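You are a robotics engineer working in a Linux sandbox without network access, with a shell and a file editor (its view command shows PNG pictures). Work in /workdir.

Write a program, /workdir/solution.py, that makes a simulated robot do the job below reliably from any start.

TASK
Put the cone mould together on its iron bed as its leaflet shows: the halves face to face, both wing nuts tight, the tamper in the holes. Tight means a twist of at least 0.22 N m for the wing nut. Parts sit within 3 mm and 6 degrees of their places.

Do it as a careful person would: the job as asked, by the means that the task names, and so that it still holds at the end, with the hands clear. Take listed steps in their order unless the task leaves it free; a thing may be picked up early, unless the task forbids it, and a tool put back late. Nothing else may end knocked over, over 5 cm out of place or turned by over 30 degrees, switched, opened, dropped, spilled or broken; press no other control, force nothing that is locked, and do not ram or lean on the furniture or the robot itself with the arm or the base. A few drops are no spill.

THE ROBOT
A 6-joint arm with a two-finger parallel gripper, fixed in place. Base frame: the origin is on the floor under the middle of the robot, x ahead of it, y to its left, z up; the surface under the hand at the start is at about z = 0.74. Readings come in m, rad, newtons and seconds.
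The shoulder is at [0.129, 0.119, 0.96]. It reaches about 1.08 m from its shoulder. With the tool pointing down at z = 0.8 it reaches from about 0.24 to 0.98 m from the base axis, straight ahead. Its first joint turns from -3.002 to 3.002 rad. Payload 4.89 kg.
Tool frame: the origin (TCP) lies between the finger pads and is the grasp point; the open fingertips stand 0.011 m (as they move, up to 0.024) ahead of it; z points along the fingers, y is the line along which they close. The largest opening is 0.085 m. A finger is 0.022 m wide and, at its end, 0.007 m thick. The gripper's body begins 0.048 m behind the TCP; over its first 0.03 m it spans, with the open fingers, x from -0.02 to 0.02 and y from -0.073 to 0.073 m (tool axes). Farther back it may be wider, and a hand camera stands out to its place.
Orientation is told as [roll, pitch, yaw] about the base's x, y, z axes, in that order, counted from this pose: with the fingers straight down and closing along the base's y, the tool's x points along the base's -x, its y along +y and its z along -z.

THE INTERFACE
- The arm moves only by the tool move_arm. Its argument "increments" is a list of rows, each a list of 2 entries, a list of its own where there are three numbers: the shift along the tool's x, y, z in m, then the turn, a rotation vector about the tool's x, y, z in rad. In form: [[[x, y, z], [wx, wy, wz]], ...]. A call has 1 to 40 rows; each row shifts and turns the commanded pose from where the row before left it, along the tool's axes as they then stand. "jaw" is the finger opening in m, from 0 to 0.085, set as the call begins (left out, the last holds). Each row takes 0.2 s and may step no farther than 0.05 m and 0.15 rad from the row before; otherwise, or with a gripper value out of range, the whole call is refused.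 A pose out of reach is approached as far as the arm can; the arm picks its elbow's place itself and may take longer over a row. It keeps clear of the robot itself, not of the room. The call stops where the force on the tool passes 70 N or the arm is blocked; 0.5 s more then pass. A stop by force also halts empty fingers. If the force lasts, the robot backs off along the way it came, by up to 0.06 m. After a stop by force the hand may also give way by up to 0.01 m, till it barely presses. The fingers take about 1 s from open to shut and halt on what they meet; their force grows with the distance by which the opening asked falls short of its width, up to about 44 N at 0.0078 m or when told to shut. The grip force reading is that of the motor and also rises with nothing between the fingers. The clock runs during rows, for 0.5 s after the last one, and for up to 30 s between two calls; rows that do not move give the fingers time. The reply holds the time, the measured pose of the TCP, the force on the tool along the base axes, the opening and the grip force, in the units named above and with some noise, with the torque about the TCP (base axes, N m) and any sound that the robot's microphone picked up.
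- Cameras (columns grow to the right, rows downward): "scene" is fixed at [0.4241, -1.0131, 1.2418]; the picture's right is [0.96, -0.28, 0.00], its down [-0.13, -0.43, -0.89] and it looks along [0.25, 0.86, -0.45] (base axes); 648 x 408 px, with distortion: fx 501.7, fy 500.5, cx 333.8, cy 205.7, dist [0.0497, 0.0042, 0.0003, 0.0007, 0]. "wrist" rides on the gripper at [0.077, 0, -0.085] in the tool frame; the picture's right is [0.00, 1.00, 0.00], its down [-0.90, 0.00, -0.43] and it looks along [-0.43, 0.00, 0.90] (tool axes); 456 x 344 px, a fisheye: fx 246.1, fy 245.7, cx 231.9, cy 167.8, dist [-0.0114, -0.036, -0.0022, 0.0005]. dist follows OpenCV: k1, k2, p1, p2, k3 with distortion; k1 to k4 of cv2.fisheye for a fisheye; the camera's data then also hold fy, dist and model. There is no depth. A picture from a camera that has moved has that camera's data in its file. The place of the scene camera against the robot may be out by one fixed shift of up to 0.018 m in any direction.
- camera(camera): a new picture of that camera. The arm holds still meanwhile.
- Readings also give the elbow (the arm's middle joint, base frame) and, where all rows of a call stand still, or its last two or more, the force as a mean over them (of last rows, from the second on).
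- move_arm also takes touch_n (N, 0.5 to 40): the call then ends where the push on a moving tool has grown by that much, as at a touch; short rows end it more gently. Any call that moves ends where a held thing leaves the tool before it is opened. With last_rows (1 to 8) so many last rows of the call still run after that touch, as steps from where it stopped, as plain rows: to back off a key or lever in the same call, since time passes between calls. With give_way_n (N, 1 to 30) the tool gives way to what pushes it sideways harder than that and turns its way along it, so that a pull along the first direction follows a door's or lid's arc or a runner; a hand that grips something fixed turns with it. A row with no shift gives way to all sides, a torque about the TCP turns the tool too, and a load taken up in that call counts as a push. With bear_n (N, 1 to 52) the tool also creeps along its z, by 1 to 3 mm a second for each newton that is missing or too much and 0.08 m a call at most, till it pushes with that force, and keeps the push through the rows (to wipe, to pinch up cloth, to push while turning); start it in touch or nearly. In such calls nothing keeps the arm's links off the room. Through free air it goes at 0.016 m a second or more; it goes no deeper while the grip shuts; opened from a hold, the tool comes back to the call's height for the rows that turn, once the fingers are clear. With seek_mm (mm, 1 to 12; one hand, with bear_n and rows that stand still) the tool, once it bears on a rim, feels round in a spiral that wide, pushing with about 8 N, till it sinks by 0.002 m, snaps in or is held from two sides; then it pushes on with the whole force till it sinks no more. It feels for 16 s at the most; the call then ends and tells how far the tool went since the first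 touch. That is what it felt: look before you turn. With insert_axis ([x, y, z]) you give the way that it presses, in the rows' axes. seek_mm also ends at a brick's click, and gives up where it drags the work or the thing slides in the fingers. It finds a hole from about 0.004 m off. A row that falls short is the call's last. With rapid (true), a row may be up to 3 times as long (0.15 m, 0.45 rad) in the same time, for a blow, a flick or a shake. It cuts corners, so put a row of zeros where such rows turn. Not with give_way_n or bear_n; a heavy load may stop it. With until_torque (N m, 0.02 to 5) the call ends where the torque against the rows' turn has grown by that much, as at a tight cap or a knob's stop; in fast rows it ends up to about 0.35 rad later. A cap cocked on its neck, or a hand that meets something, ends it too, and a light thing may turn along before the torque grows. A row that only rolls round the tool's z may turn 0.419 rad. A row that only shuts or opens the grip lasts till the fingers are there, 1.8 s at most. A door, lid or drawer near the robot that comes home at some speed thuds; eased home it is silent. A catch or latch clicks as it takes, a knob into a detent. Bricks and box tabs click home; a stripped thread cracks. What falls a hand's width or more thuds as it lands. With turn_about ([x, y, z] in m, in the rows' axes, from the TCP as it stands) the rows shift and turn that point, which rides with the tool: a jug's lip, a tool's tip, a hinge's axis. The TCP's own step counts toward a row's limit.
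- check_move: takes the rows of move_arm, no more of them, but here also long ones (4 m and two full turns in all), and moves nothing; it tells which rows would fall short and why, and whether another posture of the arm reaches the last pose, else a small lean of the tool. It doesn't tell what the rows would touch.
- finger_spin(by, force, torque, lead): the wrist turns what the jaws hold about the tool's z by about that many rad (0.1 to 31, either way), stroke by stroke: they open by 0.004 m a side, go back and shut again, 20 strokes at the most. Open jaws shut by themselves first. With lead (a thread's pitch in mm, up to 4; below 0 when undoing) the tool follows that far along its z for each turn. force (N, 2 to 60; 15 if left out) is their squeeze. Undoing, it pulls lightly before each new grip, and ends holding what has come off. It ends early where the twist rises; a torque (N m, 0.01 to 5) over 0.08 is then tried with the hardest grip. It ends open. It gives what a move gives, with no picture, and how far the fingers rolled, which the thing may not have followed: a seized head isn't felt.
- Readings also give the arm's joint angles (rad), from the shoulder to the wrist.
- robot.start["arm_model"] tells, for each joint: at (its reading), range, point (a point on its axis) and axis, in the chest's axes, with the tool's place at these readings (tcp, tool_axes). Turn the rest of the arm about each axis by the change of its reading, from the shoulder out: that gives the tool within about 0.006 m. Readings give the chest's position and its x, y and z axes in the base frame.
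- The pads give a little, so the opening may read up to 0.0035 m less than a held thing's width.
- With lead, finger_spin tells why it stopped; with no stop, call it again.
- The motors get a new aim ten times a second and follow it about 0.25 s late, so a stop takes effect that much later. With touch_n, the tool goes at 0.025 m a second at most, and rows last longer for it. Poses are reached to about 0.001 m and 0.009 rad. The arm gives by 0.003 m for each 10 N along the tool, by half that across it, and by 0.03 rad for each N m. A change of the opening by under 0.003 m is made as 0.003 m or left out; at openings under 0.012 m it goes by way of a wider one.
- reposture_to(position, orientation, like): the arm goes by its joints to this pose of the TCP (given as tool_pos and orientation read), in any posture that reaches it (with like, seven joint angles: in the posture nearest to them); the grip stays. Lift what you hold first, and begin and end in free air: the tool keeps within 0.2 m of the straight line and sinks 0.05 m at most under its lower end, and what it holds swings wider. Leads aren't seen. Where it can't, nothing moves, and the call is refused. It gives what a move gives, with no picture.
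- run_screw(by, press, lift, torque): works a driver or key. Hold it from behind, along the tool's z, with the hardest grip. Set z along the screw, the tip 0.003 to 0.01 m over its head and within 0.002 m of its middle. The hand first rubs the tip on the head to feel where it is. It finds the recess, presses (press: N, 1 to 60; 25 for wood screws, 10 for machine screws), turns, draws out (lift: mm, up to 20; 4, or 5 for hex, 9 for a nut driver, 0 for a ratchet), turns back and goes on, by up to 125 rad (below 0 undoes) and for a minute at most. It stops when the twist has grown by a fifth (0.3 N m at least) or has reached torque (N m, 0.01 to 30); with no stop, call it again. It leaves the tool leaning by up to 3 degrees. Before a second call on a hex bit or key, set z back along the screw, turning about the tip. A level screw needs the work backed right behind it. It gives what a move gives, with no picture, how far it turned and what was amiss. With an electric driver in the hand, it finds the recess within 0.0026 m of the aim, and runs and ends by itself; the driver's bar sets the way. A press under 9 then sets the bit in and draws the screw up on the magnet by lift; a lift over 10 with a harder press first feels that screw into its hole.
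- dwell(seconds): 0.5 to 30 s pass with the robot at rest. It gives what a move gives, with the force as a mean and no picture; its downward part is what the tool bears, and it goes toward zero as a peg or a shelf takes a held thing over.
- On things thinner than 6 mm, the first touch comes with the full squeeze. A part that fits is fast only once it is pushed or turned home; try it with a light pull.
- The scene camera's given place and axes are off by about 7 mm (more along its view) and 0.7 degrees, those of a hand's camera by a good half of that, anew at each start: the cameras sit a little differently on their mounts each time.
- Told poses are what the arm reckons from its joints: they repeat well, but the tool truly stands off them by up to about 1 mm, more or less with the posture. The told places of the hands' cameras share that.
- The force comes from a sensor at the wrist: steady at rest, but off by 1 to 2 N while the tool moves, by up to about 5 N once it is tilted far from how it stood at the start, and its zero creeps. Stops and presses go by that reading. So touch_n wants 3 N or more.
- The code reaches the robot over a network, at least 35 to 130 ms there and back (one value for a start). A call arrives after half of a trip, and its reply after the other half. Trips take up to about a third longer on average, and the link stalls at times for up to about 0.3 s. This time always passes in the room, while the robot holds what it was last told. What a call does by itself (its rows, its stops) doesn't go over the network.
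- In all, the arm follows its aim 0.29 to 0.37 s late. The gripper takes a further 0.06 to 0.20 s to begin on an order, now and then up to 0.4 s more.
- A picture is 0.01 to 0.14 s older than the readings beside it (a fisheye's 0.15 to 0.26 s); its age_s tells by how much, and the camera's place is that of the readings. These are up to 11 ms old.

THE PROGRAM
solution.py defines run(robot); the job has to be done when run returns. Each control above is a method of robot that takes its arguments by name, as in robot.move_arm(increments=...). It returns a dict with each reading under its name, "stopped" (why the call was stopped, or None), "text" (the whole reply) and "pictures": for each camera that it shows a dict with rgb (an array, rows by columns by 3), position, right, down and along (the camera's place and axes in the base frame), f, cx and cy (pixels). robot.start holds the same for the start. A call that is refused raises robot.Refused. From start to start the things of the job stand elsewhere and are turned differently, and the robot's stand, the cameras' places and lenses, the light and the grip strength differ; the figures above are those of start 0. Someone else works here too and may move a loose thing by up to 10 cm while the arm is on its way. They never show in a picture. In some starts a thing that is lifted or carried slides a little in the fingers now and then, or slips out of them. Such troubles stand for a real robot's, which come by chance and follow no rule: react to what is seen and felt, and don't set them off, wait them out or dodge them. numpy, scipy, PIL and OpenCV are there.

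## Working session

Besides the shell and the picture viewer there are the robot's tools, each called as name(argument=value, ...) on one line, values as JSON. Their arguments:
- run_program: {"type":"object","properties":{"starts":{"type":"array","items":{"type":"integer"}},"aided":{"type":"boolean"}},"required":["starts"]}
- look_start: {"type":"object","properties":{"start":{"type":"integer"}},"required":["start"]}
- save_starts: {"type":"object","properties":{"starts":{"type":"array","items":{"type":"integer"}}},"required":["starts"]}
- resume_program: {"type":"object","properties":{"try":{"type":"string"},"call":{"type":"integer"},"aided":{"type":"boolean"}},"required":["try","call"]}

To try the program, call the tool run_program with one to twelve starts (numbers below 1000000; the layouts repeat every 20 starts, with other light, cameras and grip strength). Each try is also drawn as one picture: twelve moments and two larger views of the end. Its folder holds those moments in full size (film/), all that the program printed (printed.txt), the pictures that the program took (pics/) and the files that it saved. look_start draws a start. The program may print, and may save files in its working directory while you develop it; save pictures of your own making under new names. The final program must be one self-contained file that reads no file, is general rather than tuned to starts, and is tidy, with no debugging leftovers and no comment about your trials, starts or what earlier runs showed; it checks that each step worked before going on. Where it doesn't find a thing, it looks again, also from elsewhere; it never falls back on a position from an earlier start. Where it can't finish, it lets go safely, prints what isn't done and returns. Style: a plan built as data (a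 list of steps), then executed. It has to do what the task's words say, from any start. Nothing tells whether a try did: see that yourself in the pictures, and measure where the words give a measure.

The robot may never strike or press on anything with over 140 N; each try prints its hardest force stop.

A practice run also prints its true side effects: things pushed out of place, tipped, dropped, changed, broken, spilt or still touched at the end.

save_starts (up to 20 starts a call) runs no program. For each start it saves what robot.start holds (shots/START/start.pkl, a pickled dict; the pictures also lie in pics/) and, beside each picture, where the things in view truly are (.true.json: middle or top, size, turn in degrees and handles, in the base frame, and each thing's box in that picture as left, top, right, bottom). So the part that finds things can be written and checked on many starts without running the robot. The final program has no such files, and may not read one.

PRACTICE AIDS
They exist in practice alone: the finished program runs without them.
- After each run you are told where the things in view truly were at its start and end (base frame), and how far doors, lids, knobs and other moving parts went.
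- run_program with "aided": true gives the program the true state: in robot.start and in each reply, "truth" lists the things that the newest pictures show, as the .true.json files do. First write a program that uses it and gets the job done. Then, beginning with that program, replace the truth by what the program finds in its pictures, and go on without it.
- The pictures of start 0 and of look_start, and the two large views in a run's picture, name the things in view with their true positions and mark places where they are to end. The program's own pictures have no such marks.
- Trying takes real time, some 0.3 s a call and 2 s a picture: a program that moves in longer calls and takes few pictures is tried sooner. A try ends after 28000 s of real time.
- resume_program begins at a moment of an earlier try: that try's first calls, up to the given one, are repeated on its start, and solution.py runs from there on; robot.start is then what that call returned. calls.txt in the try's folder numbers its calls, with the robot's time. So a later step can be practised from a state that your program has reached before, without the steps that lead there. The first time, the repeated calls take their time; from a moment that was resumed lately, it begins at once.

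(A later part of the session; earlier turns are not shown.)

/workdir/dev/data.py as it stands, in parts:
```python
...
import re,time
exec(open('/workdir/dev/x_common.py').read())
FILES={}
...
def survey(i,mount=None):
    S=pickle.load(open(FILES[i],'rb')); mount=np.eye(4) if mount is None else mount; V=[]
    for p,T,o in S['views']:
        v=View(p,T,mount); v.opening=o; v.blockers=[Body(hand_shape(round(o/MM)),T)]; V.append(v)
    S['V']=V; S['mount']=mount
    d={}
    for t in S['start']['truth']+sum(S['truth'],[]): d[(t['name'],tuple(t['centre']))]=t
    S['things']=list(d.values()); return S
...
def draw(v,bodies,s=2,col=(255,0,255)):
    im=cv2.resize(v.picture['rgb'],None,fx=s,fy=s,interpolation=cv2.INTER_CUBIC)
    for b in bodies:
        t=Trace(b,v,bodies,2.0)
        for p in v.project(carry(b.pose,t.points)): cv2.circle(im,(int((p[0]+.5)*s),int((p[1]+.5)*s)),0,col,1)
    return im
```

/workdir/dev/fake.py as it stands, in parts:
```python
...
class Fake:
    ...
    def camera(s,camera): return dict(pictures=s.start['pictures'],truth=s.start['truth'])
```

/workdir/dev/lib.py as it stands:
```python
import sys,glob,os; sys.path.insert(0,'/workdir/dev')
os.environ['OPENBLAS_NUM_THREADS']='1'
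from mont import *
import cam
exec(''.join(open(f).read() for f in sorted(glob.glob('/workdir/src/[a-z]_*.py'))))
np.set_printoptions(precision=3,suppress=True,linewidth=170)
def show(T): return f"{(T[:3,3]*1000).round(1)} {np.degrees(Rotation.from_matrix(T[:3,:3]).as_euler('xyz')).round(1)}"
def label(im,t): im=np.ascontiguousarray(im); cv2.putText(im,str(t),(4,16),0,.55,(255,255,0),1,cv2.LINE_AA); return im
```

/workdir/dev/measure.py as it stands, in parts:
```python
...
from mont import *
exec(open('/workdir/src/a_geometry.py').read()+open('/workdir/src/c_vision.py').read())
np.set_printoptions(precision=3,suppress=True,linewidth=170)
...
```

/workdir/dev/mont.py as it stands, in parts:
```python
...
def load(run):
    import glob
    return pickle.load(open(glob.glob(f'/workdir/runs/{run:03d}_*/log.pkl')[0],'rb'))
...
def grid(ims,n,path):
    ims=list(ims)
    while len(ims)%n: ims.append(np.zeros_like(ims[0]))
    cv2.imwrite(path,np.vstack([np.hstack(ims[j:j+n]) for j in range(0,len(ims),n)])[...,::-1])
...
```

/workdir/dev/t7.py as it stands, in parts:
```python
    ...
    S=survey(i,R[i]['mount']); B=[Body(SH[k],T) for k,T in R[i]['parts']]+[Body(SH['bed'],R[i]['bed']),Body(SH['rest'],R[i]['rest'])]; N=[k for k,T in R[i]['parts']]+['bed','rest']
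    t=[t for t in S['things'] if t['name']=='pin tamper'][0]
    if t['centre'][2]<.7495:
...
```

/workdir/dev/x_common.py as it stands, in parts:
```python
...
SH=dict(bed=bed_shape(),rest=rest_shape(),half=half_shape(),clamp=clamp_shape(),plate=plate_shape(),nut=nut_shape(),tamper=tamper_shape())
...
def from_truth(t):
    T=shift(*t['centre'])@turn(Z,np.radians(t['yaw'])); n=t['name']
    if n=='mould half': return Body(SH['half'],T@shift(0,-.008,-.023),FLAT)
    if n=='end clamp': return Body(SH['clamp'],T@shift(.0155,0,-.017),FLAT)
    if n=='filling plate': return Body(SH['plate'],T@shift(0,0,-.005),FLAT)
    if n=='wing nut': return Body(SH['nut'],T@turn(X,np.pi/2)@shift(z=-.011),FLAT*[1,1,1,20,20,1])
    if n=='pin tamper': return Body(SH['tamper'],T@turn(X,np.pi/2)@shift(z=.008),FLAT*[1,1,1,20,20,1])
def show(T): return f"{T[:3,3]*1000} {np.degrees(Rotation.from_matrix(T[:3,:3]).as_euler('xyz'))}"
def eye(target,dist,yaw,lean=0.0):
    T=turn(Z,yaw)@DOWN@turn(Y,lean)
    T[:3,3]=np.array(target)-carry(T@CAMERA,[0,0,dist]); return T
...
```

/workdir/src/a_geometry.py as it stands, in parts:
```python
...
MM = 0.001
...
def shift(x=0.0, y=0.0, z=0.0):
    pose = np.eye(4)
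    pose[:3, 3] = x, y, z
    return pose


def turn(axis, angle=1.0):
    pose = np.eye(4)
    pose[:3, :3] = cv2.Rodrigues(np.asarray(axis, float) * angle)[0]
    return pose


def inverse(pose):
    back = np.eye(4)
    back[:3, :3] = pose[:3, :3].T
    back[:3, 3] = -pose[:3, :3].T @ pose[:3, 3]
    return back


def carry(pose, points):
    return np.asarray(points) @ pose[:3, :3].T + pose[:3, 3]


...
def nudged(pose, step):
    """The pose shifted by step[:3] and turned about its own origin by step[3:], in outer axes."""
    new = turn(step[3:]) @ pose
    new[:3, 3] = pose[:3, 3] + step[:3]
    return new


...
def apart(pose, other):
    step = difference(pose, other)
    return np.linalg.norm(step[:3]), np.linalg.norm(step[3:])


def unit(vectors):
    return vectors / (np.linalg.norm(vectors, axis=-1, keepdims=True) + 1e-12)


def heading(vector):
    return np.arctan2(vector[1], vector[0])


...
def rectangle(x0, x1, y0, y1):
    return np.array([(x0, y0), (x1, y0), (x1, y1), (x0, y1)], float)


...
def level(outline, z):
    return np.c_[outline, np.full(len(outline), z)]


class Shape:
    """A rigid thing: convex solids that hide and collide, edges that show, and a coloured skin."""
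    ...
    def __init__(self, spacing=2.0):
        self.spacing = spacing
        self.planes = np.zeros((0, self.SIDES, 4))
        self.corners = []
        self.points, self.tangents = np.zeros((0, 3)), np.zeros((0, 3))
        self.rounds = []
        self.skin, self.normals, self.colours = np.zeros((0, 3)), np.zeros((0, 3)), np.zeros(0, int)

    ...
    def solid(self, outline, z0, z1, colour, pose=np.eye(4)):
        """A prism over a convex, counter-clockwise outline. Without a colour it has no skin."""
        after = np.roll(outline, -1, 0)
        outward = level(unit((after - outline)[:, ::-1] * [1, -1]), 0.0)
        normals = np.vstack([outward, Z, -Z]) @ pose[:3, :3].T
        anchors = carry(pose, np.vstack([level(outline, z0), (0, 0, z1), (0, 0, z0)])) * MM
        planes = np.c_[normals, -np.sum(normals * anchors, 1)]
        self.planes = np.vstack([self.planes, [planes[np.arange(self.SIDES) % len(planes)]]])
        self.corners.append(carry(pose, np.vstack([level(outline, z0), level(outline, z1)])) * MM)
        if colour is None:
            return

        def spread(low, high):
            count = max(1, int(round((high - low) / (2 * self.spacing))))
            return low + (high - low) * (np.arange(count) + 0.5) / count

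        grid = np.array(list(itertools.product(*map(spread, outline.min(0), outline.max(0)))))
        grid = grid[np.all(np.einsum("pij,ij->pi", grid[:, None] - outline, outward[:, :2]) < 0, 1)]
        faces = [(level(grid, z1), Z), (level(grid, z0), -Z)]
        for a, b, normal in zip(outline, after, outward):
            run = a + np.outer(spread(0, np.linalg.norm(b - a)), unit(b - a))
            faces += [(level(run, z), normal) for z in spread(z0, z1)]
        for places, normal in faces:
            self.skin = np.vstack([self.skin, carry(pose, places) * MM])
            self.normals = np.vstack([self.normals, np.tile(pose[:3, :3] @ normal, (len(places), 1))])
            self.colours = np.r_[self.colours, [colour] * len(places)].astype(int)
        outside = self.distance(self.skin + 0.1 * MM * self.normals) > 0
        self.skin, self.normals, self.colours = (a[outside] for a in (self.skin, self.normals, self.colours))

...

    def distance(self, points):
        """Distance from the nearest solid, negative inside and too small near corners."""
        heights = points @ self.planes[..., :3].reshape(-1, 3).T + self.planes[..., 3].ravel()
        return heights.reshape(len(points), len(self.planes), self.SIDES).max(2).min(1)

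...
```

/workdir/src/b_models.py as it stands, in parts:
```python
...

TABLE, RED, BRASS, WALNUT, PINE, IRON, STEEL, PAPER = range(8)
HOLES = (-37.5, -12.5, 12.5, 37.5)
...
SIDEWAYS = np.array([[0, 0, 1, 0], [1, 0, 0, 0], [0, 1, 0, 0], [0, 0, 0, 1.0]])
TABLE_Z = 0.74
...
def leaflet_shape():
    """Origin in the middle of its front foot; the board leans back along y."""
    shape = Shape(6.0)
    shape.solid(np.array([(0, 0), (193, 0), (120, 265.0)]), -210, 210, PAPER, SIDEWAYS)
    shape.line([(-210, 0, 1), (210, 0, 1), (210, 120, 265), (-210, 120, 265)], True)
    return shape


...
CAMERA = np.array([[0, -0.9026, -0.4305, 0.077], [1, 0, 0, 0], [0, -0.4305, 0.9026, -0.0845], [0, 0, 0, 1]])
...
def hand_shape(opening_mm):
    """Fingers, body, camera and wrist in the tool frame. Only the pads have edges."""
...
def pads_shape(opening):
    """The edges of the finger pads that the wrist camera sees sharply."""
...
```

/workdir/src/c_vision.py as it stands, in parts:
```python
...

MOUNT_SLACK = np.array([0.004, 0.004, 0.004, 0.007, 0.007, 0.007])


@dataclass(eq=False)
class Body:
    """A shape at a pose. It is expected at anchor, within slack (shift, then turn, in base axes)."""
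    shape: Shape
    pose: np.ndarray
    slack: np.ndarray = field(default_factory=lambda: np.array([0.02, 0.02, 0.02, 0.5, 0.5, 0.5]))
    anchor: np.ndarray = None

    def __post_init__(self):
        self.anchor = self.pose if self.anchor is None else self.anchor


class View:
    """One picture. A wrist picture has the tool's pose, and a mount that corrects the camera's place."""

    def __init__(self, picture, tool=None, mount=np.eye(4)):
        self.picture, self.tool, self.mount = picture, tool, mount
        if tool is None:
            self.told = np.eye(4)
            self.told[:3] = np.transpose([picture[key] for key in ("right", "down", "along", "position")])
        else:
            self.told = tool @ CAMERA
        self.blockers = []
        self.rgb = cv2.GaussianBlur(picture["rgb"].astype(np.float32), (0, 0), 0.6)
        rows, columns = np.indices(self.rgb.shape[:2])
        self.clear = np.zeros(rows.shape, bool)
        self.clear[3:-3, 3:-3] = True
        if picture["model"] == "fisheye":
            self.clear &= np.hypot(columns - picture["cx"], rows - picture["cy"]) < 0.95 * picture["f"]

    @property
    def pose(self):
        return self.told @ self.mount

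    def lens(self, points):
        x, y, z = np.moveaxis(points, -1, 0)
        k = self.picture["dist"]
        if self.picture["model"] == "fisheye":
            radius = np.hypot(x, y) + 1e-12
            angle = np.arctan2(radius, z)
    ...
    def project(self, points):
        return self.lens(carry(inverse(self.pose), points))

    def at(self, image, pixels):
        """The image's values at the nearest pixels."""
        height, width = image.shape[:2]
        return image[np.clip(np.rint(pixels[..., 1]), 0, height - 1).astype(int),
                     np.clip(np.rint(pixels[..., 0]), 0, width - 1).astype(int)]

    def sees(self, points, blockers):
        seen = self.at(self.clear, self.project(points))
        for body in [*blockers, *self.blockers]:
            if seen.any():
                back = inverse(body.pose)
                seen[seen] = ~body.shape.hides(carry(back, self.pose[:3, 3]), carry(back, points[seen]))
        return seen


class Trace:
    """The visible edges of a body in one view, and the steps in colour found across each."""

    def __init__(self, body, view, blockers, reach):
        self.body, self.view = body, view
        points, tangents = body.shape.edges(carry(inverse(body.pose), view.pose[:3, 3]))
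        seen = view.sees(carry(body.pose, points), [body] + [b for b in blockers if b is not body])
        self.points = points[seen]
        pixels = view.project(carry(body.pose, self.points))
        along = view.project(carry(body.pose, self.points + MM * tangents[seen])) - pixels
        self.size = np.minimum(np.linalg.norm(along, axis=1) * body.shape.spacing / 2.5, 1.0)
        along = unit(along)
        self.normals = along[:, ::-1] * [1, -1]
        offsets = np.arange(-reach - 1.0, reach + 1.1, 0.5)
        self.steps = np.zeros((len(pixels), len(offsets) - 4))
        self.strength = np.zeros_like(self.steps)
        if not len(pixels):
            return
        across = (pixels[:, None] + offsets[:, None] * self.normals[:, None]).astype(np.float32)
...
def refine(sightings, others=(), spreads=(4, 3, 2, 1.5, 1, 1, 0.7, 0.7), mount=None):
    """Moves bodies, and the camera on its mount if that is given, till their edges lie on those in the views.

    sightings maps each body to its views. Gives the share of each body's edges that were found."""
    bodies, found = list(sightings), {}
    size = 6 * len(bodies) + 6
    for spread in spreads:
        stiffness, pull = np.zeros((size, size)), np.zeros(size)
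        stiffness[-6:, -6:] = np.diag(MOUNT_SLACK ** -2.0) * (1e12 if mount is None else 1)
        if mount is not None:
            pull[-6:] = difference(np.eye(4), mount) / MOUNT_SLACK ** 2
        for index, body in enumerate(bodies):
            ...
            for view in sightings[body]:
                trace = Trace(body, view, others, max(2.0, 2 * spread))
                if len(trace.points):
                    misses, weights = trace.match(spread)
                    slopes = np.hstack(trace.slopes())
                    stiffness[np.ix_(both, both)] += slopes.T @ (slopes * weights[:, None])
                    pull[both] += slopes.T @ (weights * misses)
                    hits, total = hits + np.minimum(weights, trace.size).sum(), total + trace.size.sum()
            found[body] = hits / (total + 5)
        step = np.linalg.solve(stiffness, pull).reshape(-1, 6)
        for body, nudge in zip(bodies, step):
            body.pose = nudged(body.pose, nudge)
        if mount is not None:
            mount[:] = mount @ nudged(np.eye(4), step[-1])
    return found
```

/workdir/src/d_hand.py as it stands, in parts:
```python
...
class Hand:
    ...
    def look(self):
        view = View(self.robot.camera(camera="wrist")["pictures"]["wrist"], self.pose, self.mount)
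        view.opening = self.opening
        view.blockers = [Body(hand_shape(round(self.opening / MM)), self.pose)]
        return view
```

View /workdir/v/a.png

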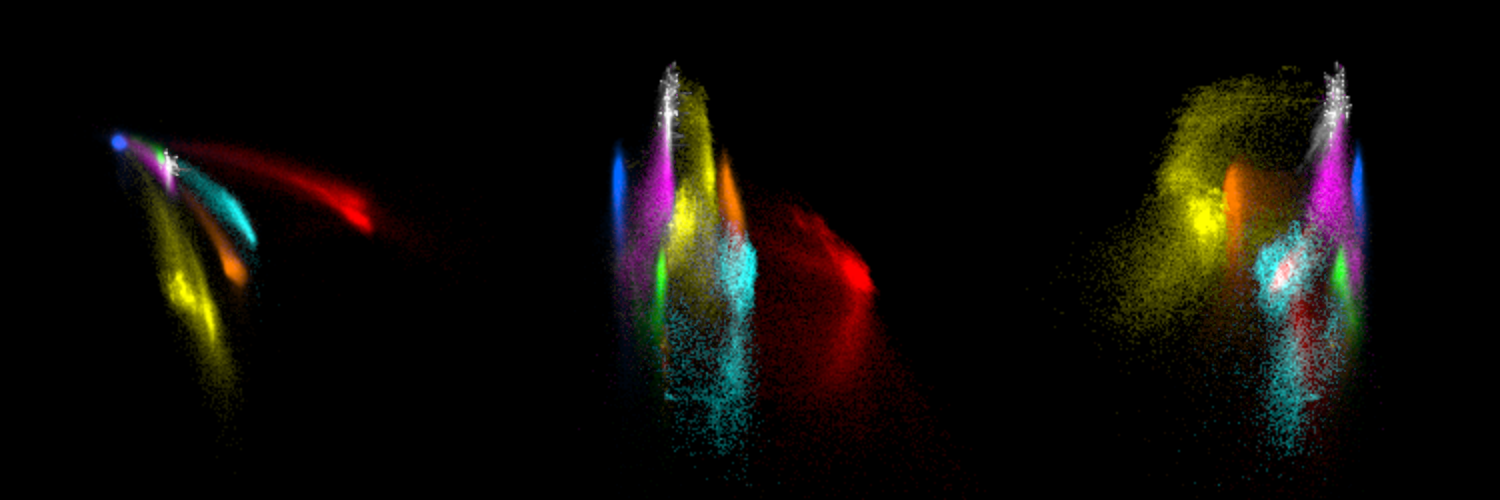

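```bash
cd /workdir; export OPENBLAS_NUM_THREADS=1
python - <<'EOF'
p='src/c_vision.py'; s=open(p).read()
old=s[s.index('MOUNT_SLACK ='):s.index('    @property\n    def pose(self):')]
new='''MOUNT_SLACK = np.array([0.004, 0.004, 0.004, 0.007, 0.007, 0.007])
FLAT = np.array([0.02, 0.02, 1e-5, 1e-5, 1e-5, 0.5])
FREE = np.array([0.02, 0.02, 0.005, 0.2, 0.2, 0.5])

# log(red / green), log(blue / green) and log(green), less the table's; then the spread of each
PALETTE = np.array([
    [(0.00, 0.00, -0.10), (0.035, 0.035, 0.35)],
    [(0.92, -0.25, -0.70), (0.17, 0.09, 0.35)],
    [(0.30, -0.63, -0.15), (0.08, 0.16, 0.40)],
    [(0.47, -0.29, -0.70), (0.07, 0.08, 0.35)],
    [(0.46, -0.50, -0.20), (0.05, 0.07, 0.30)],
    [(0.17, -0.06, -0.68), (0.04, 0.04, 0.22)],
    [(0.19, -0.10, 0.15), (0.05, 0.05, 0.35)]])


@dataclass(eq=False)
class Body:
    """A shape at a pose. It is expected at anchor, within slack (shift, then turn, in base axes)."""
    shape: Shape
    pose: np.ndarray
    slack: np.ndarray = field(default_factory=FREE.copy)
    anchor: np.ndarray = None

    def __post_init__(self):
        self.anchor = self.pose if self.anchor is None else self.anchor


class View:
    """One picture. A wrist picture has the tool's pose, and a mount that corrects the camera's place."""

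    def __init__(self, picture, tool=None, opening=None, mount=np.eye(4)):
        self.picture, self.tool, self.opening, self.mount = picture, tool, opening, mount
        self.rgb = cv2.GaussianBlur(picture["rgb"].astype(np.float32), (0, 0), 0.6)
        self.clear = np.zeros(self.rgb.shape[:2], bool)
        self.clear[3:-3, 3:-3] = True
        if tool is None:
            self.told, self.blockers = np.eye(4), []
            self.told[:3] = np.transpose([picture[key] for key in ("right", "down", "along", "position")])
        else:
            self.told, self.blockers = tool @ CAMERA, [Body(hand_shape(round(opening / MM)), tool)]
            rows, columns = np.indices(self.clear.shape)
            self.clear &= np.hypot(columns - picture["cx"], rows - picture["cy"]) < 0.95 * picture["f"]

    @functools.cached_property
    def colours(self):
        """For each colour of the palette, how likely each pixel is of it. The table is the bright, blue tint."""
        logs = np.log(self.rgb + 8)
        tints = logs[..., [0, 2, 1]] - logs[..., 1:2] * np.float32([1, 1, 0])
        sample = tints[self.clear][::3]
        weights = np.clip(sample[:, 1] - sample[:, 0], 0, 0.4) ** 3 * np.exp(2 * sample[:, 2])
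        counts, *bins = np.histogram2d(sample[:, 0], sample[:, 1], 100, [(-0.7, 0.3), (-0.4, 0.6)], weights=weights)
        peak = np.unravel_index(ndimage.gaussian_filter(counts, 1.5).argmax(), counts.shape)
        table = sample[np.abs(sample[:, :2] - [bins[0][peak[0]], bins[1][peak[1]]]).max(1) < 0.04]
        tints -= np.float32([*np.median(table[:, :2], 0), np.percentile(table[:, 2], 60)])
        odds = np.array([np.exp(-0.5 * np.sum(((tints - mean) / spread) ** 2, 2)) / spread.prod()
                         for mean, spread in np.float32(PALETTE)])
        return (odds / (odds.sum(0) + 2.0)).astype(np.float16)

'''
s=s.replace(old,new)
old=s[s.index('\n\nclass Trace:'):s.index('class Trace:')]
s=s.replace('''        return seen


class Trace:''','''        return seen

    def cover(self, body, solids=None):
        """The pixels that a body's solids take up, with a little margin."""
        mask = np.zeros(self.clear.shape, np.uint8)
        for corners in body.shape.corners[:solids]:
            points = np.vstack([(corners[:, None] * share + corners * (1 - share)).reshape(-1, 3) for share in (0.2, 0.5)])
            cv2.fillConvexPoly(mask, cv2.convexHull(np.rint(self.project(carry(body.pose, points))).astype(np.int32)), 1)
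        return cv2.dilate(mask, np.ones((3, 3), np.uint8)) > 0

    def agreement(self, body, blockers):
        """Of the body's skin that faces the camera: how many points have the right colour, and how many show."""
        shape = body.shape
        points = carry(body.pose, shape.skin)
        facing = np.sum(shape.normals @ body.pose[:3, :3].T * unit(self.pose[:3, 3] - points), 1) > 0.3
        facing[facing] = self.sees(points[facing], [body] + [b for b in blockers if b is not body])
        columns, rows = np.rint(self.project(points[facing])).astype(int).T
        return np.array([self.colours[shape.colours[facing], rows, columns].sum(dtype=float), facing.sum()])


class Trace:''')
s=s.replace('''    sightings maps each body to its views. Gives the share of each body's edges that were found."""''','''    sightings maps each body to its views. Gives for each body how much edge was found, and how much sought."""''')
s=s.replace("found[body] = hits / (total + 5)","found[body] = hits, total + 5")
s=s.replace("np.asarray(points) @","np.asarray(points) @")
open(p,'w').write(s)
p='src/b_models.py'; s=open(p).read()
s=s.replace("TABLE, RED, BRASS, WALNUT, PINE, IRON, STEEL, PAPER = range(8)","TABLE, RED, BRASS, WALNUT, PINE, IRON, STEEL = range(7)").replace("-210, 210, PAPER, SIDEWAYS","-210, 210, STEEL, SIDEWAYS")
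open(p,'w').write(s)
p='src/d_hand.py'; s=open(p).read()
s=s[:s.index("        view = View(self.robot")]+'''        return View(self.robot.camera(camera="wrist")["pictures"]["wrist"], self.pose, self.opening, self.mount)
'''
open(p,'w').write(s)
p='dev/data.py'; s=open(p).read()
s=s.replace("v=View(p,T,mount); v.opening=o; v.blockers=[Body(hand_shape(round(o/MM)),T)]; V.append(v)","V.append(View(p,T,o,mount))").replace("exec(open('/workdir/dev/x_common.py').read())","_F=FLAT; exec(open('/workdir/dev/x_common.py').read()); FLAT=_F")
s+='''
COL=np.array([(40,90,200),(255,0,0),(255,255,0),(0,255,255),(255,140,0),(0,170,0),(255,255,255)],float)
def paint(v): return np.einsum('chw,ck->hwk',v.colours.astype(np.float32),COL).clip(0,255).astype(np.uint8)
'''
open(p,'w').write(s)
EOF
cd dev; cat > t6.py <<'EOF'
from data import *
ims=[]
for i,k in ((6,0),(14,4),(3,9),(16,6)):
    S=survey(i); v=S['V'][k]; p=paint(v); p[v.cover(v.blockers[0],8)]//=2; ims+=[v.picture['rgb'],p]
for i in (2,6,13,17):
    v=View(survey(i)['start']['pictures']['scene']); ims+=[cv2.resize(x,(456,344)) for x in (v.picture['rgb'],paint(v))]
grid(ims,4,'/workdir/v/a.png')
EOF
time python t6.py
```

```text
real	0m2.533s
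user	0m1.930s
sys	0m0.168s
```

View /workdir/v/a.png

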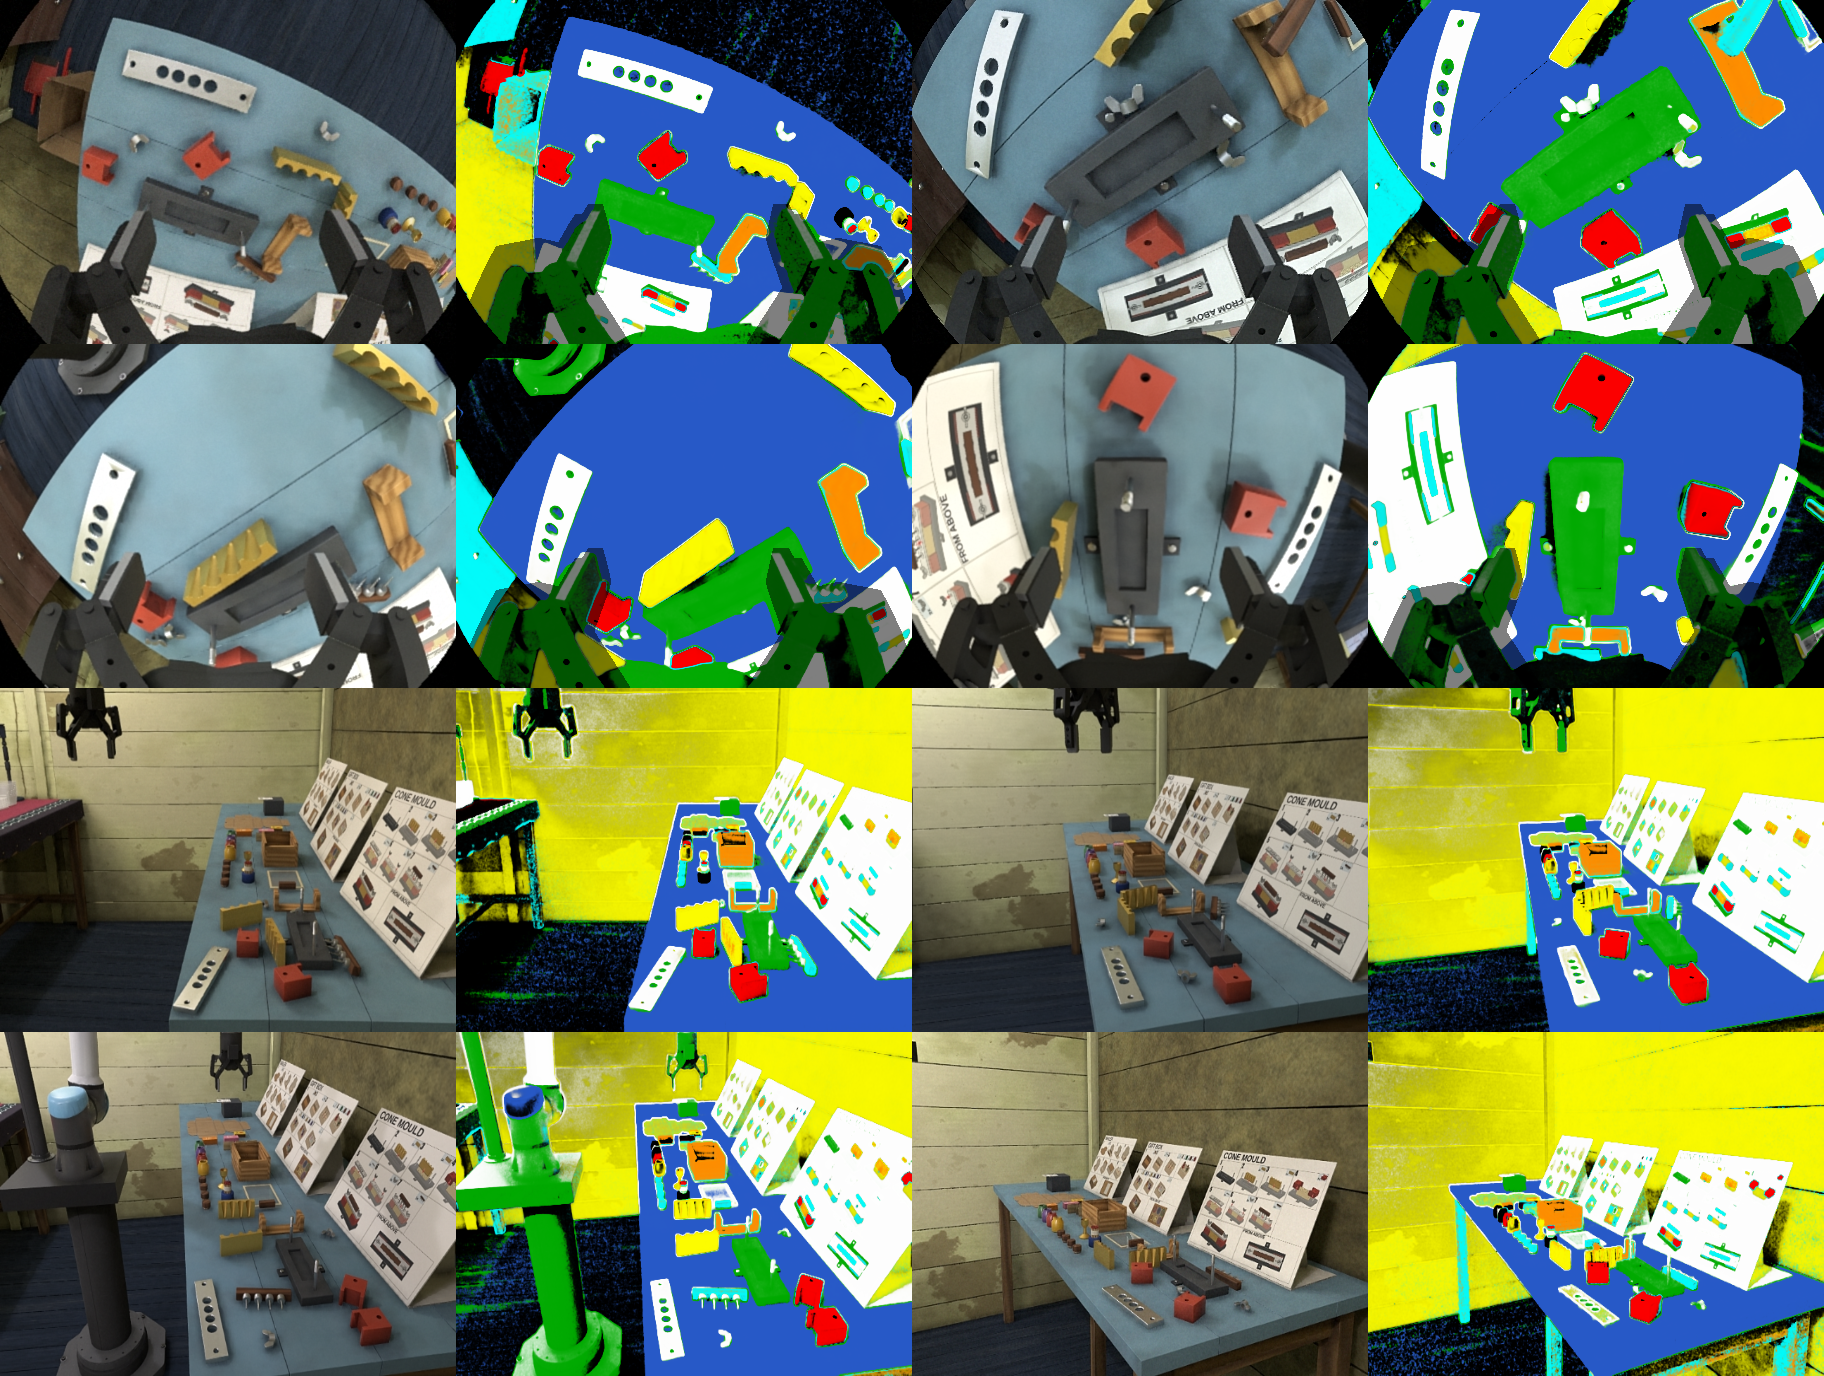

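```bash
cd /workdir; export OPENBLAS_NUM_THREADS=1
cat > src/c_wsearch.py <<'EOF'


# ------------------------------------------------------------------ finding things

class Hull:
    """A box of voxels on the table, and the colours that the views see through each of them."""

    def __init__(self, views, frame, low, high, step):
        self.views, self.frame, self.step = views, frame @ shift(*low[:2], step / 2), step
        self.size = tuple(np.ceil(np.subtract(high, [*low[:2], 0]) / step).astype(int))
        self.points = carry(self.frame, np.indices(self.size).reshape(3, -1).T * step)
        self.pixels, self.weights = [], []
        for view in views:
            clear = view.clear.copy()
            for hand in view.blockers:
                clear &= ~view.cover(hand, 9)
            pixels = view.at(np.arange(clear.size, dtype=np.int32).reshape(clear.shape), view.project(self.points))
            self.pixels.append(pixels)
            self.weights.append(np.float32(clear.ravel()[pixels] / np.linalg.norm(self.points - view.pose[:3, 3], axis=1)))
        self.total = np.maximum(sum(self.weights), np.mean([w.max() for w in self.weights]) / 2 * min(len(views), 3))
        table = self.share([view.colours[TABLE] for view in views])[..., 0]
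        self.bare = table > 0.6
        patches = ndimage.label(ndimage.binary_opening(self.bare, iterations=2))[0]
        outline = np.argwhere((patches > 0) & (np.bincount(patches.ravel())[patches] * step ** 2 > 0.002))
        self.on_table = np.zeros(table.shape, np.uint8)
        if len(outline):
            cv2.fillConvexPoly(self.on_table, cv2.convexHull(np.int32(outline[:, ::-1])), 1)

    def share(self, images):
        """The mean over the views of the images' values at each voxel."""
        seen = sum(weights * image.ravel()[pixels] for image, pixels, weights in zip(images, self.pixels, self.weights))
        return (seen / self.total).reshape(self.size)

    def evidence(self, colour, known):
        """Where the colour shows, apart from known things that have it."""
        images = []
        for view in self.views:
            images.append(view.colours[colour].copy())
            for body in known:
                if colour in body.shape.colours:
                    images[-1][view.cover(body, colour=colour)] = 0
        return self.share(images)

    def guesses(self, shape, stances, known, count):
        """The poses at which the shape's colours show best inside it and least around it."""
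        colours, layers = np.unique(shape.colours, return_inverse=True)
        evidence = np.array([self.evidence(colour, known) for colour in colours])
        picks = np.random.default_rng(0).permutation(len(shape.skin))[:200]
        probes = np.vstack([(shape.skin + depth * shape.normals)[picks] for depth in (-1.2 * MM, 3 * MM + self.step)])
        layers, middle = np.tile(layers[picks], 2), shape.skin.mean(0)
        signs = np.repeat([1.0, -0.7], len(picks)) / len(picks)
        signs[len(picks):] *= shape.distance(probes[len(picks):]) > self.step / 2
        probes = (probes - middle) / self.step
        margin = int(np.linalg.norm(probes, axis=1).max()) + 2
        padded = np.pad(evidence, [(0, 0)] + [(margin, margin)] * 3)
        strides = np.array(padded.strides) // padded.itemsize
        near = ndimage.maximum_filter(evidence.max(0), 3) * self.on_table[..., None]
        options = []
        for stance in stances:
            height = int(round(carry(stance, middle)[2] / self.step - 0.5))
            columns = near[..., min(height, near.shape[2] - 1)]
            seeds = np.argwhere(columns > max(0.15, np.sort(columns.ravel())[-1500:][0] - 1e-6))
            starts = (level(seeds, height) + margin).astype(int) @ strides[1:]
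            for yaw in np.arange(0, 2 * np.pi, np.pi / 18) if len(seeds) else ():
                pose = turn(Z, yaw) @ stance
                offsets = np.c_[layers, np.rint(probes @ pose[:3, :3].T).astype(int)] @ strides
                scores = padded.ravel()[starts[:, None] + offsets] @ signs
                best = level(seeds, height)[scores.argmax()] * self.step - carry(pose, middle)
                options.append((scores.max(), self.frame @ shift(*best[:2], -self.step / 2) @ pose))
        return options, evidence
EOF
echo
```

```text
(no output)
```

```bash
cd /workdir; export OPENBLAS_NUM_THREADS=1; rm src/c_wsearch.py
python - <<'EOF'
p='src/a_geometry.py'; s=open(p).read()
s=s.replace("        self.corners = []\n","        self.corners, self.paints = [], []\n")
s=s.replace("        if colour is None:\n            return\n","        self.paints.append(colour)\n        if colour is None:\n            return\n")
s=s.replace('''    def distance(self, points):''','''    @functools.cached_property
    def middle(self):
        return self.skin.mean(0)

    def lowest(self, pose):
        return carry(pose, np.vstack(self.corners))[:, 2].min()

    def standing(self, pose):
        """The pose raised or lowered till the shape touches z = 0."""
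        return shift(z=-self.lowest(pose)) @ pose

    def distance(self, points):''')
open(p,'w').write(s)
p='src/c_vision.py'; s=open(p).read()
s=s.replace('''    def cover(self, body, solids=None):
        """The pixels that a body's solids take up, with a little margin."""
        mask = np.zeros(self.clear.shape, np.uint8)
        for corners in body.shape.corners[:solids]:
            points = np.vstack([(corners[:, None] * share + corners * (1 - share)).reshape(-1, 3) for share in (0.2, 0.5)])
            cv2.fillConvexPoly(mask, cv2.convexHull(np.rint(self.project(carry(body.pose, points))).astype(np.int32)), 1)
''','''    def cover(self, pose, solids):
        """The pixels that solids, given by their corners, take up, with a little margin."""
        mask = np.zeros(self.clear.shape, np.uint8)
        for corners in solids:
            points = np.vstack([corners * share + corner * (1 - share) for corner in corners for share in (0.2, 0.5)])
            cv2.fillConvexPoly(mask, cv2.convexHull(np.int32(np.rint(self.project(carry(pose, points))))), 1)
''')
open(p,'w').write(s)
EOF
cat > src/c_wsearch.py <<'EOF'


# ------------------------------------------------------------------ finding things

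class Hull:
    """A box of voxels on the table, and the colours that the views see through each of them."""

    def __init__(self, views, frame, low, high, step):
        self.views, self.frame, self.step = views, frame @ shift(*low, step / 2), step
        self.size = tuple(np.ceil(np.subtract(high, [*low, 0]) / step).astype(int))
        self.points = carry(self.frame, np.indices(self.size).reshape(3, -1).T * step)
        self.pixels, self.weights = [], []
        for view in views:
            clear = view.clear.copy()
            for hand in view.blockers:
                clear &= ~view.cover(hand.pose, hand.shape.corners[:8])
            pixels = view.at(np.arange(clear.size, dtype=np.int32).reshape(clear.shape), view.project(self.points))
            ranges = np.linalg.norm(self.points - view.pose[:3, 3], axis=1)
            self.pixels.append(pixels)
            self.weights.append(np.float32(clear.ravel()[pixels] / np.clip(ranges / 0.2, 1, 2)))
        self.total = np.maximum(sum(self.weights), min(0.5 * len(views), 1.2))
        self.table = self.share([view.colours[TABLE] for view in views])
        patches = ndimage.label(ndimage.binary_opening(self.table[..., 0] > 0.6, iterations=2))[0]
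        cells = np.argwhere((patches > 0) & (np.bincount(patches.ravel())[patches] * step ** 2 > 0.002))
        self.top = np.zeros(self.size[:2], np.uint8)
        if len(cells):
            cv2.fillConvexPoly(self.top, cv2.convexHull(np.int32(cells[:, ::-1])), 1)

    def share(self, images):
        """The mean over the views of the images' values at each voxel."""
        seen = sum(weights * image.ravel()[pixels] for image, pixels, weights in zip(images, self.pixels, self.weights))
        return (seen / self.total).reshape(self.size)

    def evidence(self, colour, known):
        """Where the colour shows, apart from the known things that have it."""
        images = [view.colours[colour].copy() for view in self.views]
        for body in known:
            solids = [corners for corners, paint in zip(body.shape.corners, body.shape.paints) if paint == colour]
            for view, image in zip(self.views, images if solids else ()):
                image[view.cover(body.pose, solids)] = 0
        return self.share(images)


class Search:
    """Looks for a shape in a hull: its colours should show just inside its skin, and not just outside."""

    YAWS = np.arange(36) * np.pi / 18

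    def __init__(self, hull, shape, known):
        self.hull, self.shape, self.known = hull, shape, known
        colours, layers = np.unique(shape.colours, return_inverse=True)
        picks = np.random.default_rng(0).permutation(len(shape.skin))[:200]
        inner, outer = ((shape.skin + depth * shape.normals)[picks] for depth in (-1.2 * MM, 3 * MM + hull.step))
        self.probes, self.layers = np.vstack([inner, outer]) - shape.middle, np.tile(layers[picks], 2)
        self.signs = np.r_[np.ones(len(picks)), -0.7 * (shape.distance(outer) > hull.step / 2)] / len(picks)
        self.margin = int(np.linalg.norm(self.probes, axis=1).max() / hull.step) + 2
        evidence = np.array([hull.evidence(colour, known) for colour in colours])
        self.promise = ndimage.maximum_filter(evidence.max(0), 3) * hull.top[..., None]
        self.evidence = np.pad(evidence, [(0, 0)] + [(self.margin, self.margin)] * 3)

    def guesses(self, stances):
        """Scores and poses: the best place for each stance, at each yaw that is better than its neighbours."""
        step, strides = self.hull.step, np.array(self.evidence.strides) // self.evidence.itemsize
        guesses = []
        for stance in stances:
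            layer = min(int(carry(stance, self.shape.middle)[2] / step), self.hull.size[2] - 1)
            promise = self.promise[..., layer]
            seeds = level(np.argwhere(promise > max(0.2, np.sort(promise.ravel())[-1500:][0] - 1e-6)), layer)
            starts, round_ = (seeds + self.margin) @ strides[1:], []
            for pose in [turn(Z, yaw) @ stance for yaw in self.YAWS] if len(seeds) else ():
                offsets = np.c_[self.layers, np.rint(self.probes @ pose[:3, :3].T / step).astype(int)] @ strides
                scores = self.evidence.ravel()[starts[:, None] + offsets] @ self.signs
                x, y, _ = seeds[scores.argmax()] * step - carry(pose, self.shape.middle)
                round_.append((scores.max(), self.hull.frame @ shift(x, y, -step / 2) @ pose))
            guesses += [guess for index, guess in enumerate(round_)
                        if round_[index - 1][0] < guess[0] >= round_[(index + 1) % len(round_)][0]]
        return sorted(guesses, key=lambda guess: -guess[0])

    def climb(self, pose):
        """The best pose nearby, free to lean."""
        centred = inverse(self.hull.frame) @ pose @ shift(*self.shape.middle)
        random, spread = np.random.default_rng(0), np.repeat([5 * MM, 0.25], 3)
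        for _ in range(12):
            steps = random.normal(size=(150, 6)) * spread
            turns = Rotation.from_rotvec(steps[:, 3:]).as_matrix() @ centred[:3, :3]
            places = self.probes @ turns.transpose(0, 2, 1) + centred[:3, 3] + steps[:, None, :3]
            cells = [np.broadcast_to(self.layers, places.shape[:2]), *np.moveaxis(places / self.hull.step + self.margin, 2, 0)]
            best = steps[np.argsort(ndimage.map_coordinates(self.evidence, cells, order=1) @ self.signs)[-15:]]
            centred, spread = nudged(centred, best.mean(0)), 0.4 * spread + 0.6 * best.std(0)
        return self.hull.frame @ centred @ shift(*-self.shape.middle)

    def find(self, stances, loose=True, places=4):
        """The shape as a body, fitted to the pictures, or None."""
        for _ in range(places):
            guesses = self.guesses(stances)
            if not guesses or guesses[0][0] < 0.08:
                break
            spot = carry(guesses[0][1], self.shape.middle)
            rivals = [pose for score, pose in guesses if score > 0.6 * guesses[0][0]
                      and np.linalg.norm((carry(pose, self.shape.middle) - spot)[:2]) < 0.03][:8]
            views = best_views(self.hull.views, spot, 4)
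            best = max(Fit(Body(self.shape, pose, FLAT), views, self.known) for pose in rivals)
            if loose:
                starts = [best.body.pose] + [self.climb(pose) for pose in rivals if best.edges < 0.65]
                leaning = max(Fit(Body(self.shape, pose, FREE), views, self.known) for pose in starts)
                best = leaning if leaning.edges > 1.12 * best.edges else best
            if best.good:
                return best
            self.promise[np.linalg.norm((self.hull.points - spot)[:, :2], axis=1).reshape(self.hull.size) < 0.025] = 0
        return None


def best_views(views, spot, count):
    """The views that show the spot largest."""
    def cost(view):
        return np.linalg.norm(spot - view.pose[:3, 3]) + (not view.sees(spot[None], [])[0])
    return sorted(views, key=cost)[:count]


class Fit:
    """A body fitted to views, with the shares of its edges and of its colour that show where they should."""

    def __init__(self, body, views, others, spreads=(3, 2, 1.5, 1, 1, 0.7)):
        self.body = body
        hits, sought = refine({body: views}, others, spreads)[body]
        right, shown = sum(view.agreement(body, others) for view in views)
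        self.edges, self.colour, self.merit = hits / sought, right / (shown + 3), hits - 0.35 * sought
        self.good = self.edges > 0.35 and self.colour > 0.5

    def __lt__(self, other):
        return self.merit < other.merit
EOF
cd dev; cat > t8.py <<'EOF'
from data import *
import sys
Q=np.pi/2
def st(k,*rots): return [SH[k].standing(r) for r in rots]
I=np.eye(4)
ST=dict(bed=[I],rest=[I],half=st('half',I,turn(X,Q),turn(X,-Q),turn(X,2*Q),turn(Y,Q),turn(Y,-Q)),clamp=st('clamp',I,turn(X,Q),turn(Y,Q),turn(Y,-Q)),plate=st('plate',I,turn(X,Q)),
  nut=st('nut',turn(X,Q),I),tamper=st('tamper',turn(X,Q),turn(X,2*Q),I))
LEAF=leaflet_shape()
TN={'half':'mould half','clamp':'end clamp','plate':'filling plate','nut':'wing nut','tamper':'pin tamper'}
CEN=dict(half=(0,.008,.023),clamp=(-.0155,0,.017),plate=(0,0,.005),nut=(0,0,.011),tamper=(0,0,-.008))
out={}
for i in map(int,sys.argv[1].split(',')):
    t0=time.time(); S=survey(i); V=S['V']; mount=S['mount']
    sc=View(S['start']['pictures']['scene']); H=Hull([sc],shift(z=TABLE_Z),(-.4,-1.1),(1.2,1.2,.04),.008)
    g=Search(H,SH['bed'],[]).guesses([I]); first=g[0][1]; t1=time.time()
    H=Hull(V[:3],first,(-.3,-.3),(.3,.3,.05),.006); f=Search(H,SH['bed'],[]); g2=f.guesses([I]); bed=Body(SH['bed'],g2[0][1],FLAT)
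    refine({bed:V[:3]},[],(4,3,2,1.5,1),mount)
    pads=Body(pads_shape(V[0].opening),np.eye(4),np.full(6,1e-5)); pv=[View(v.picture,np.eye(4),v.opening,mount) for v in V[:4]]
    refine({bed:V[:-4]},[],(5,4,3,2),mount); q=refine({bed:V[:-4],pads:pv},[],(4,3,2,1.5,1,1,.7,.7),mount)
    txt='%d scene %.2f/%.2f off %.0f | bed %.2f q %.2f pads %.2f'%(i,g[0][0],max([s for s,p in g if apart(p,first)[0]>.1]+[0]),apart(first,bed.pose)[0]*1000,g2[0][0],q[bed][0]/q[bed][1],q[pads][0]/q[pads][1])
    H=Hull(V,bed.pose,(-.38,-.32),(.38,.32,.07),.004); known=[bed]; names=['bed']
    for k in ('rest','half','half','clamp','clamp','plate','tamper','nut','nut'):
        f=Search(H,SH[k],known).find(ST[k],k!='rest')
        if f is None: txt+=' | %s NONE'%k; continue
        known.append(f.body); names.append(k); txt+=' | %s %.2f %.2f'%(k,f.edges,f.colour)+('' if f.body.slack is FLAT else ' L')
        if k in TN:
            c=carry(f.body.pose,CEN[k]); t=min([t for t in S['things'] if t['name']==TN[k]],key=lambda t:np.linalg.norm(c-t['centre']))
            da=(np.degrees(heading(f.body.pose[:3,0]))-t['yaw']+180)%360-180
            if k in('plate','tamper','nut'): da=(da+90)%180-90
            txt+=' %.1fmm %.0fd'%(np.linalg.norm(c-t['centre'])*1000,da)
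    print(txt,'t %.0f'%(time.time()-t0),flush=True)
    pickle.dump(dict(mount=mount,things=[(n,b.pose) for n,b in zip(names,known)]),open('/workdir/dev/found%d.pkl'%i,'wb'))
EOF
(python t8.py 0,2,14 > /tmp/a0 2>&1 & python t8.py 1,4,12 > /tmp/a1 2>&1; wait); sort -n /tmp/a0 /tmp/a1
```

```text
0 scene 0.42/0.00 off 35 | bed 0.64 q 0.65 pads 0.90 | rest 0.74 0.88 | half 0.80 0.91 0.3mm 0d | half 0.71 0.93 0.1mm 0d | clamp 0.77 0.91 0.4mm 0d | clamp 0.70 0.90 0.4mm 0d | plate 0.85 0.90 0.6mm -0d | tamper 0.46 0.70 24.8mm 0d | nut 0.39 0.84 L 513.8mm 52d | nut 0.65 0.77 1.0mm -1d t 13
1 scene 0.56/0.00 off 3 | bed 0.62 q 0.64 pads 0.87 | rest 0.68 0.91 | half 0.82 0.92 0.6mm 0d | half 0.73 0.92 0.4mm -0d | clamp 0.68 0.90 1.2mm -0d | clamp 0.79 0.90 1.2mm -0d | plate 0.41 0.79 L 474.5mm -1d | tamper NONE | nut NONE | nut NONE t 28
2 scene 0.58/0.00 off 32 | bed 0.60 q 0.56 pads 0.74 | rest 0.73 0.85 | half 0.73 0.88 0.8mm -0d | half 0.76 0.88 0.4mm 0d | clamp 0.70 0.93 0.3mm 0d | clamp 0.67 0.83 0.6mm -0d | plate 0.83 0.95 0.5mm -0d | tamper NONE | nut 0.38 0.86 L 159.6mm -41d | nut NONE t 29
4 scene 0.58/0.00 off 21 | bed 0.59 q 0.60 pads 0.85 | rest 0.72 0.91 | half 0.80 0.92 0.2mm 0d | half 0.80 0.90 0.8mm 0d | clamp 0.55 0.75 0.5mm -1d | clamp 0.76 0.94 0.7mm 0d | plate 0.69 0.77 0.8mm 0d | tamper 0.46 0.67 L 25.4mm 0d | nut 0.62 0.79 0.3mm 0d | nut NONE t 19
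12 scene 0.57/0.00 off 51 | bed 0.59 q 0.58 pads 0.91 | rest 0.53 0.63 | half 0.77 0.87 0.9mm 0d | half 0.82 0.89 0.6mm 0d | clamp 0.72 0.93 0.3mm 1d | clamp 0.74 0.89 0.2mm -1d | plate 0.74 0.94 0.7mm -0d | tamper 0.65 0.71 L 1.1mm -0d | nut NONE | nut NONE t 26
14 scene 0.49/0.00 off 71 | bed 0.59 q 0.62 pads 0.92 | rest 0.63 0.75 | half 0.81 0.89 0.5mm 0d | half 0.73 0.92 0.7mm -0d | clamp 0.75 0.91 0.1mm -0d | clamp 0.78 0.91 0.5mm 1d | plate 0.58 0.73 25.2mm -0d | tamper NONE | nut 0.43 0.98 L 133.1mm 75d | nut 0.42 0.98 195.9mm 4d t 25
```

```bash
cd /workdir; export OPENBLAS_NUM_THREADS=1
python - <<'EOF'
p='src/b_models.py'; s=open(p).read()
s=s.replace('''    """Origin in the middle of its front foot; the board leans back along y."""
    shape = Shape(6.0)
    shape.solid(np.array([(0, 0), (193, 0), (120, 265.0)]), -210, 210, STEEL, SIDEWAYS)
''','''    """Origin in the middle of its front foot, by whose white margin it is found; the board leans back along y."""
    shape = Shape(4.0)
    shape.solid(rectangle(-210, 210, 0, 14), 0, 8, STEEL)
    shape.solid(np.array([(0, 0), (193, 0), (120, 265.0)]), -210, 210, None, SIDEWAYS)
''')
open(p,'w').write(s)
p='src/c_wsearch.py'; s=open(p).read()
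s=s.replace("if paint == colour]","if paint in (colour, None)]")
s=s.replace("self.promise = ndimage.maximum_filter(evidence.max(0), 3) * hull.top[..., None]","self.promise = ndimage.maximum_filter(evidence[np.bincount(layers).argmax()], 5) * hull.top[..., None]")
s=s.replace("""            promise = self.promise[..., layer]
            seeds = level(np.argwhere(promise > max(0.2, np.sort(promise.ravel())[-1500:][0] - 1e-6)), layer)
""","""            seeds = level(np.argwhere(self.promise[..., layer] > 0.25), layer)
""")
open(p,'w').write(s)
p='dev/t8.py'; s=open(p).read()
s=s.replace("""    H=Hull(V,bed.pose,(-.38,-.32),(.38,.32,.07),.004); known=[bed]; names=['bed']
""","""    known=[bed]; names=['bed']; H=Hull(V[:-4],bed.pose,(-.8,-.4),(.8,.4,.016),.008)
    for _ in range(3):
        f=Search(H,LEAF,known).find([I],False,1)
        if f is None: break
        known.append(f.body); names.append('leaflet'); txt+=' | leaf %.2f %.2f %s %.0f'%(f.edges,f.colour,(carry(inverse(bed.pose),f.body.pose[:3,3])[:2]*1000).round(),np.degrees(heading((inverse(bed.pose)@f.body.pose)[:3,0])))
    H=Hull(V,bed.pose,(-.38,-.32),(.38,.32,.07),.004)
""")
open(p,'w').write(s)
EOF
cd dev; (python t8.py 0,2,14 > /tmp/a0 2>&1 & python t8.py 1,4,12 > /tmp/a1 2>&1; wait); sort -n /tmp/a0 /tmp/a1 | cut -d'|' -f3-
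```

```text
 leaf 0.85 0.93 [-34. 152.] 2 | rest 0.74 0.88 | half 0.80 0.91 0.3mm 0d | half 0.71 0.93 0.1mm 0d | clamp 0.77 0.91 0.4mm 0d | clamp 0.70 0.90 0.4mm 0d | plate 0.84 0.90 0.6mm -0d | tamper 0.66 0.88 0.5mm -0d | nut 0.48 0.85 L 508.0mm -81d | nut 0.65 0.77 1.1mm -1d t 20
 leaf 0.82 0.99 [  77. -154.] -179 | rest 0.68 0.91 | half 0.82 0.92 0.6mm 0d | half 0.73 0.92 0.4mm -0d | clamp 0.79 0.90 1.2mm -0d | clamp 0.68 0.90 1.2mm -0d | plate 0.74 0.82 0.2mm 0d | tamper 0.69 0.86 L 1.0mm -0d | nut 0.36 0.75 L 272.8mm -75d | nut 0.74 0.85 L 1.2mm 1d t 21
 leaf 0.49 0.99 [  73. -173.] -172 | rest 0.73 0.85 | half 0.73 0.88 0.8mm -0d | half 0.76 0.88 0.4mm 0d | clamp 0.70 0.93 0.3mm 0d | clamp 0.67 0.83 0.6mm -0d | plate 0.83 0.95 0.5mm -0d | tamper 0.41 0.70 L 0.9mm -0d | nut 0.43 0.84 L 160.1mm -39d | nut 0.65 0.60 0.5mm -0d t 21
 rest 0.72 0.91 | half 0.80 0.92 0.2mm 0d | half 0.80 0.90 0.8mm 0d | clamp 0.55 0.75 0.5mm -1d | clamp 0.76 0.94 0.7mm 0d | plate 0.69 0.77 0.8mm 0d | tamper 0.55 0.82 L 0.5mm 0d | nut 0.62 0.79 0.3mm 0d | nut NONE t 30
 leaf 0.40 0.97 [ -1. 136.] -1 | rest 0.53 0.63 | half 0.77 0.87 0.9mm 0d | half 0.82 0.89 0.6mm 0d | clamp 0.72 0.93 0.3mm 1d | clamp 0.74 0.89 0.3mm -0d | plate 0.74 0.94 0.7mm -0d | tamper 0.67 0.68 L 1.3mm -0d | nut 0.76 0.87 L 1.8mm -0d | nut 0.76 0.81 L 1.9mm -0d t 25
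 leaf 0.38 0.92 [  15. -176.] 171 | rest 0.63 0.75 | half 0.81 0.89 0.5mm 0d | half 0.73 0.92 0.7mm -0d | clamp 0.78 0.91 0.5mm 1d | clamp 0.75 0.91 0.1mm -0d | plate 0.84 0.88 0.2mm -0d | tamper 0.67 0.77 L 1.1mm -0d | nut 0.37 0.75 L 263.6mm 44d | nut 0.48 0.97 L 196.3mm 3d t 21
```

```bash
cd /workdir/dev; export OPENBLAS_NUM_THREADS=1
cat >> data.py <<'EOF'
SH['leaflet']=leaflet_shape()
def found(i):
    F=pickle.load(open('/workdir/dev/found%d.pkl'%i,'rb')); S=survey(i,F['mount']); S['B']=[Body(SH[n],T) for n,T in F['things']]; S['N']=[n for n,T in F['things']]; return S
EOF
cat > t6.py <<'EOF'
from data import *
ims=[]
for i,ks in ((14,(0,2,4)),(2,(0,1,2))):
    S=found(i); ims+=[draw(S['V'][k],S['B'],1.4) for k in ks]
grid(ims,3,'/workdir/v/a.png')
EOF
python t6.py
```

```text
(no output)
```

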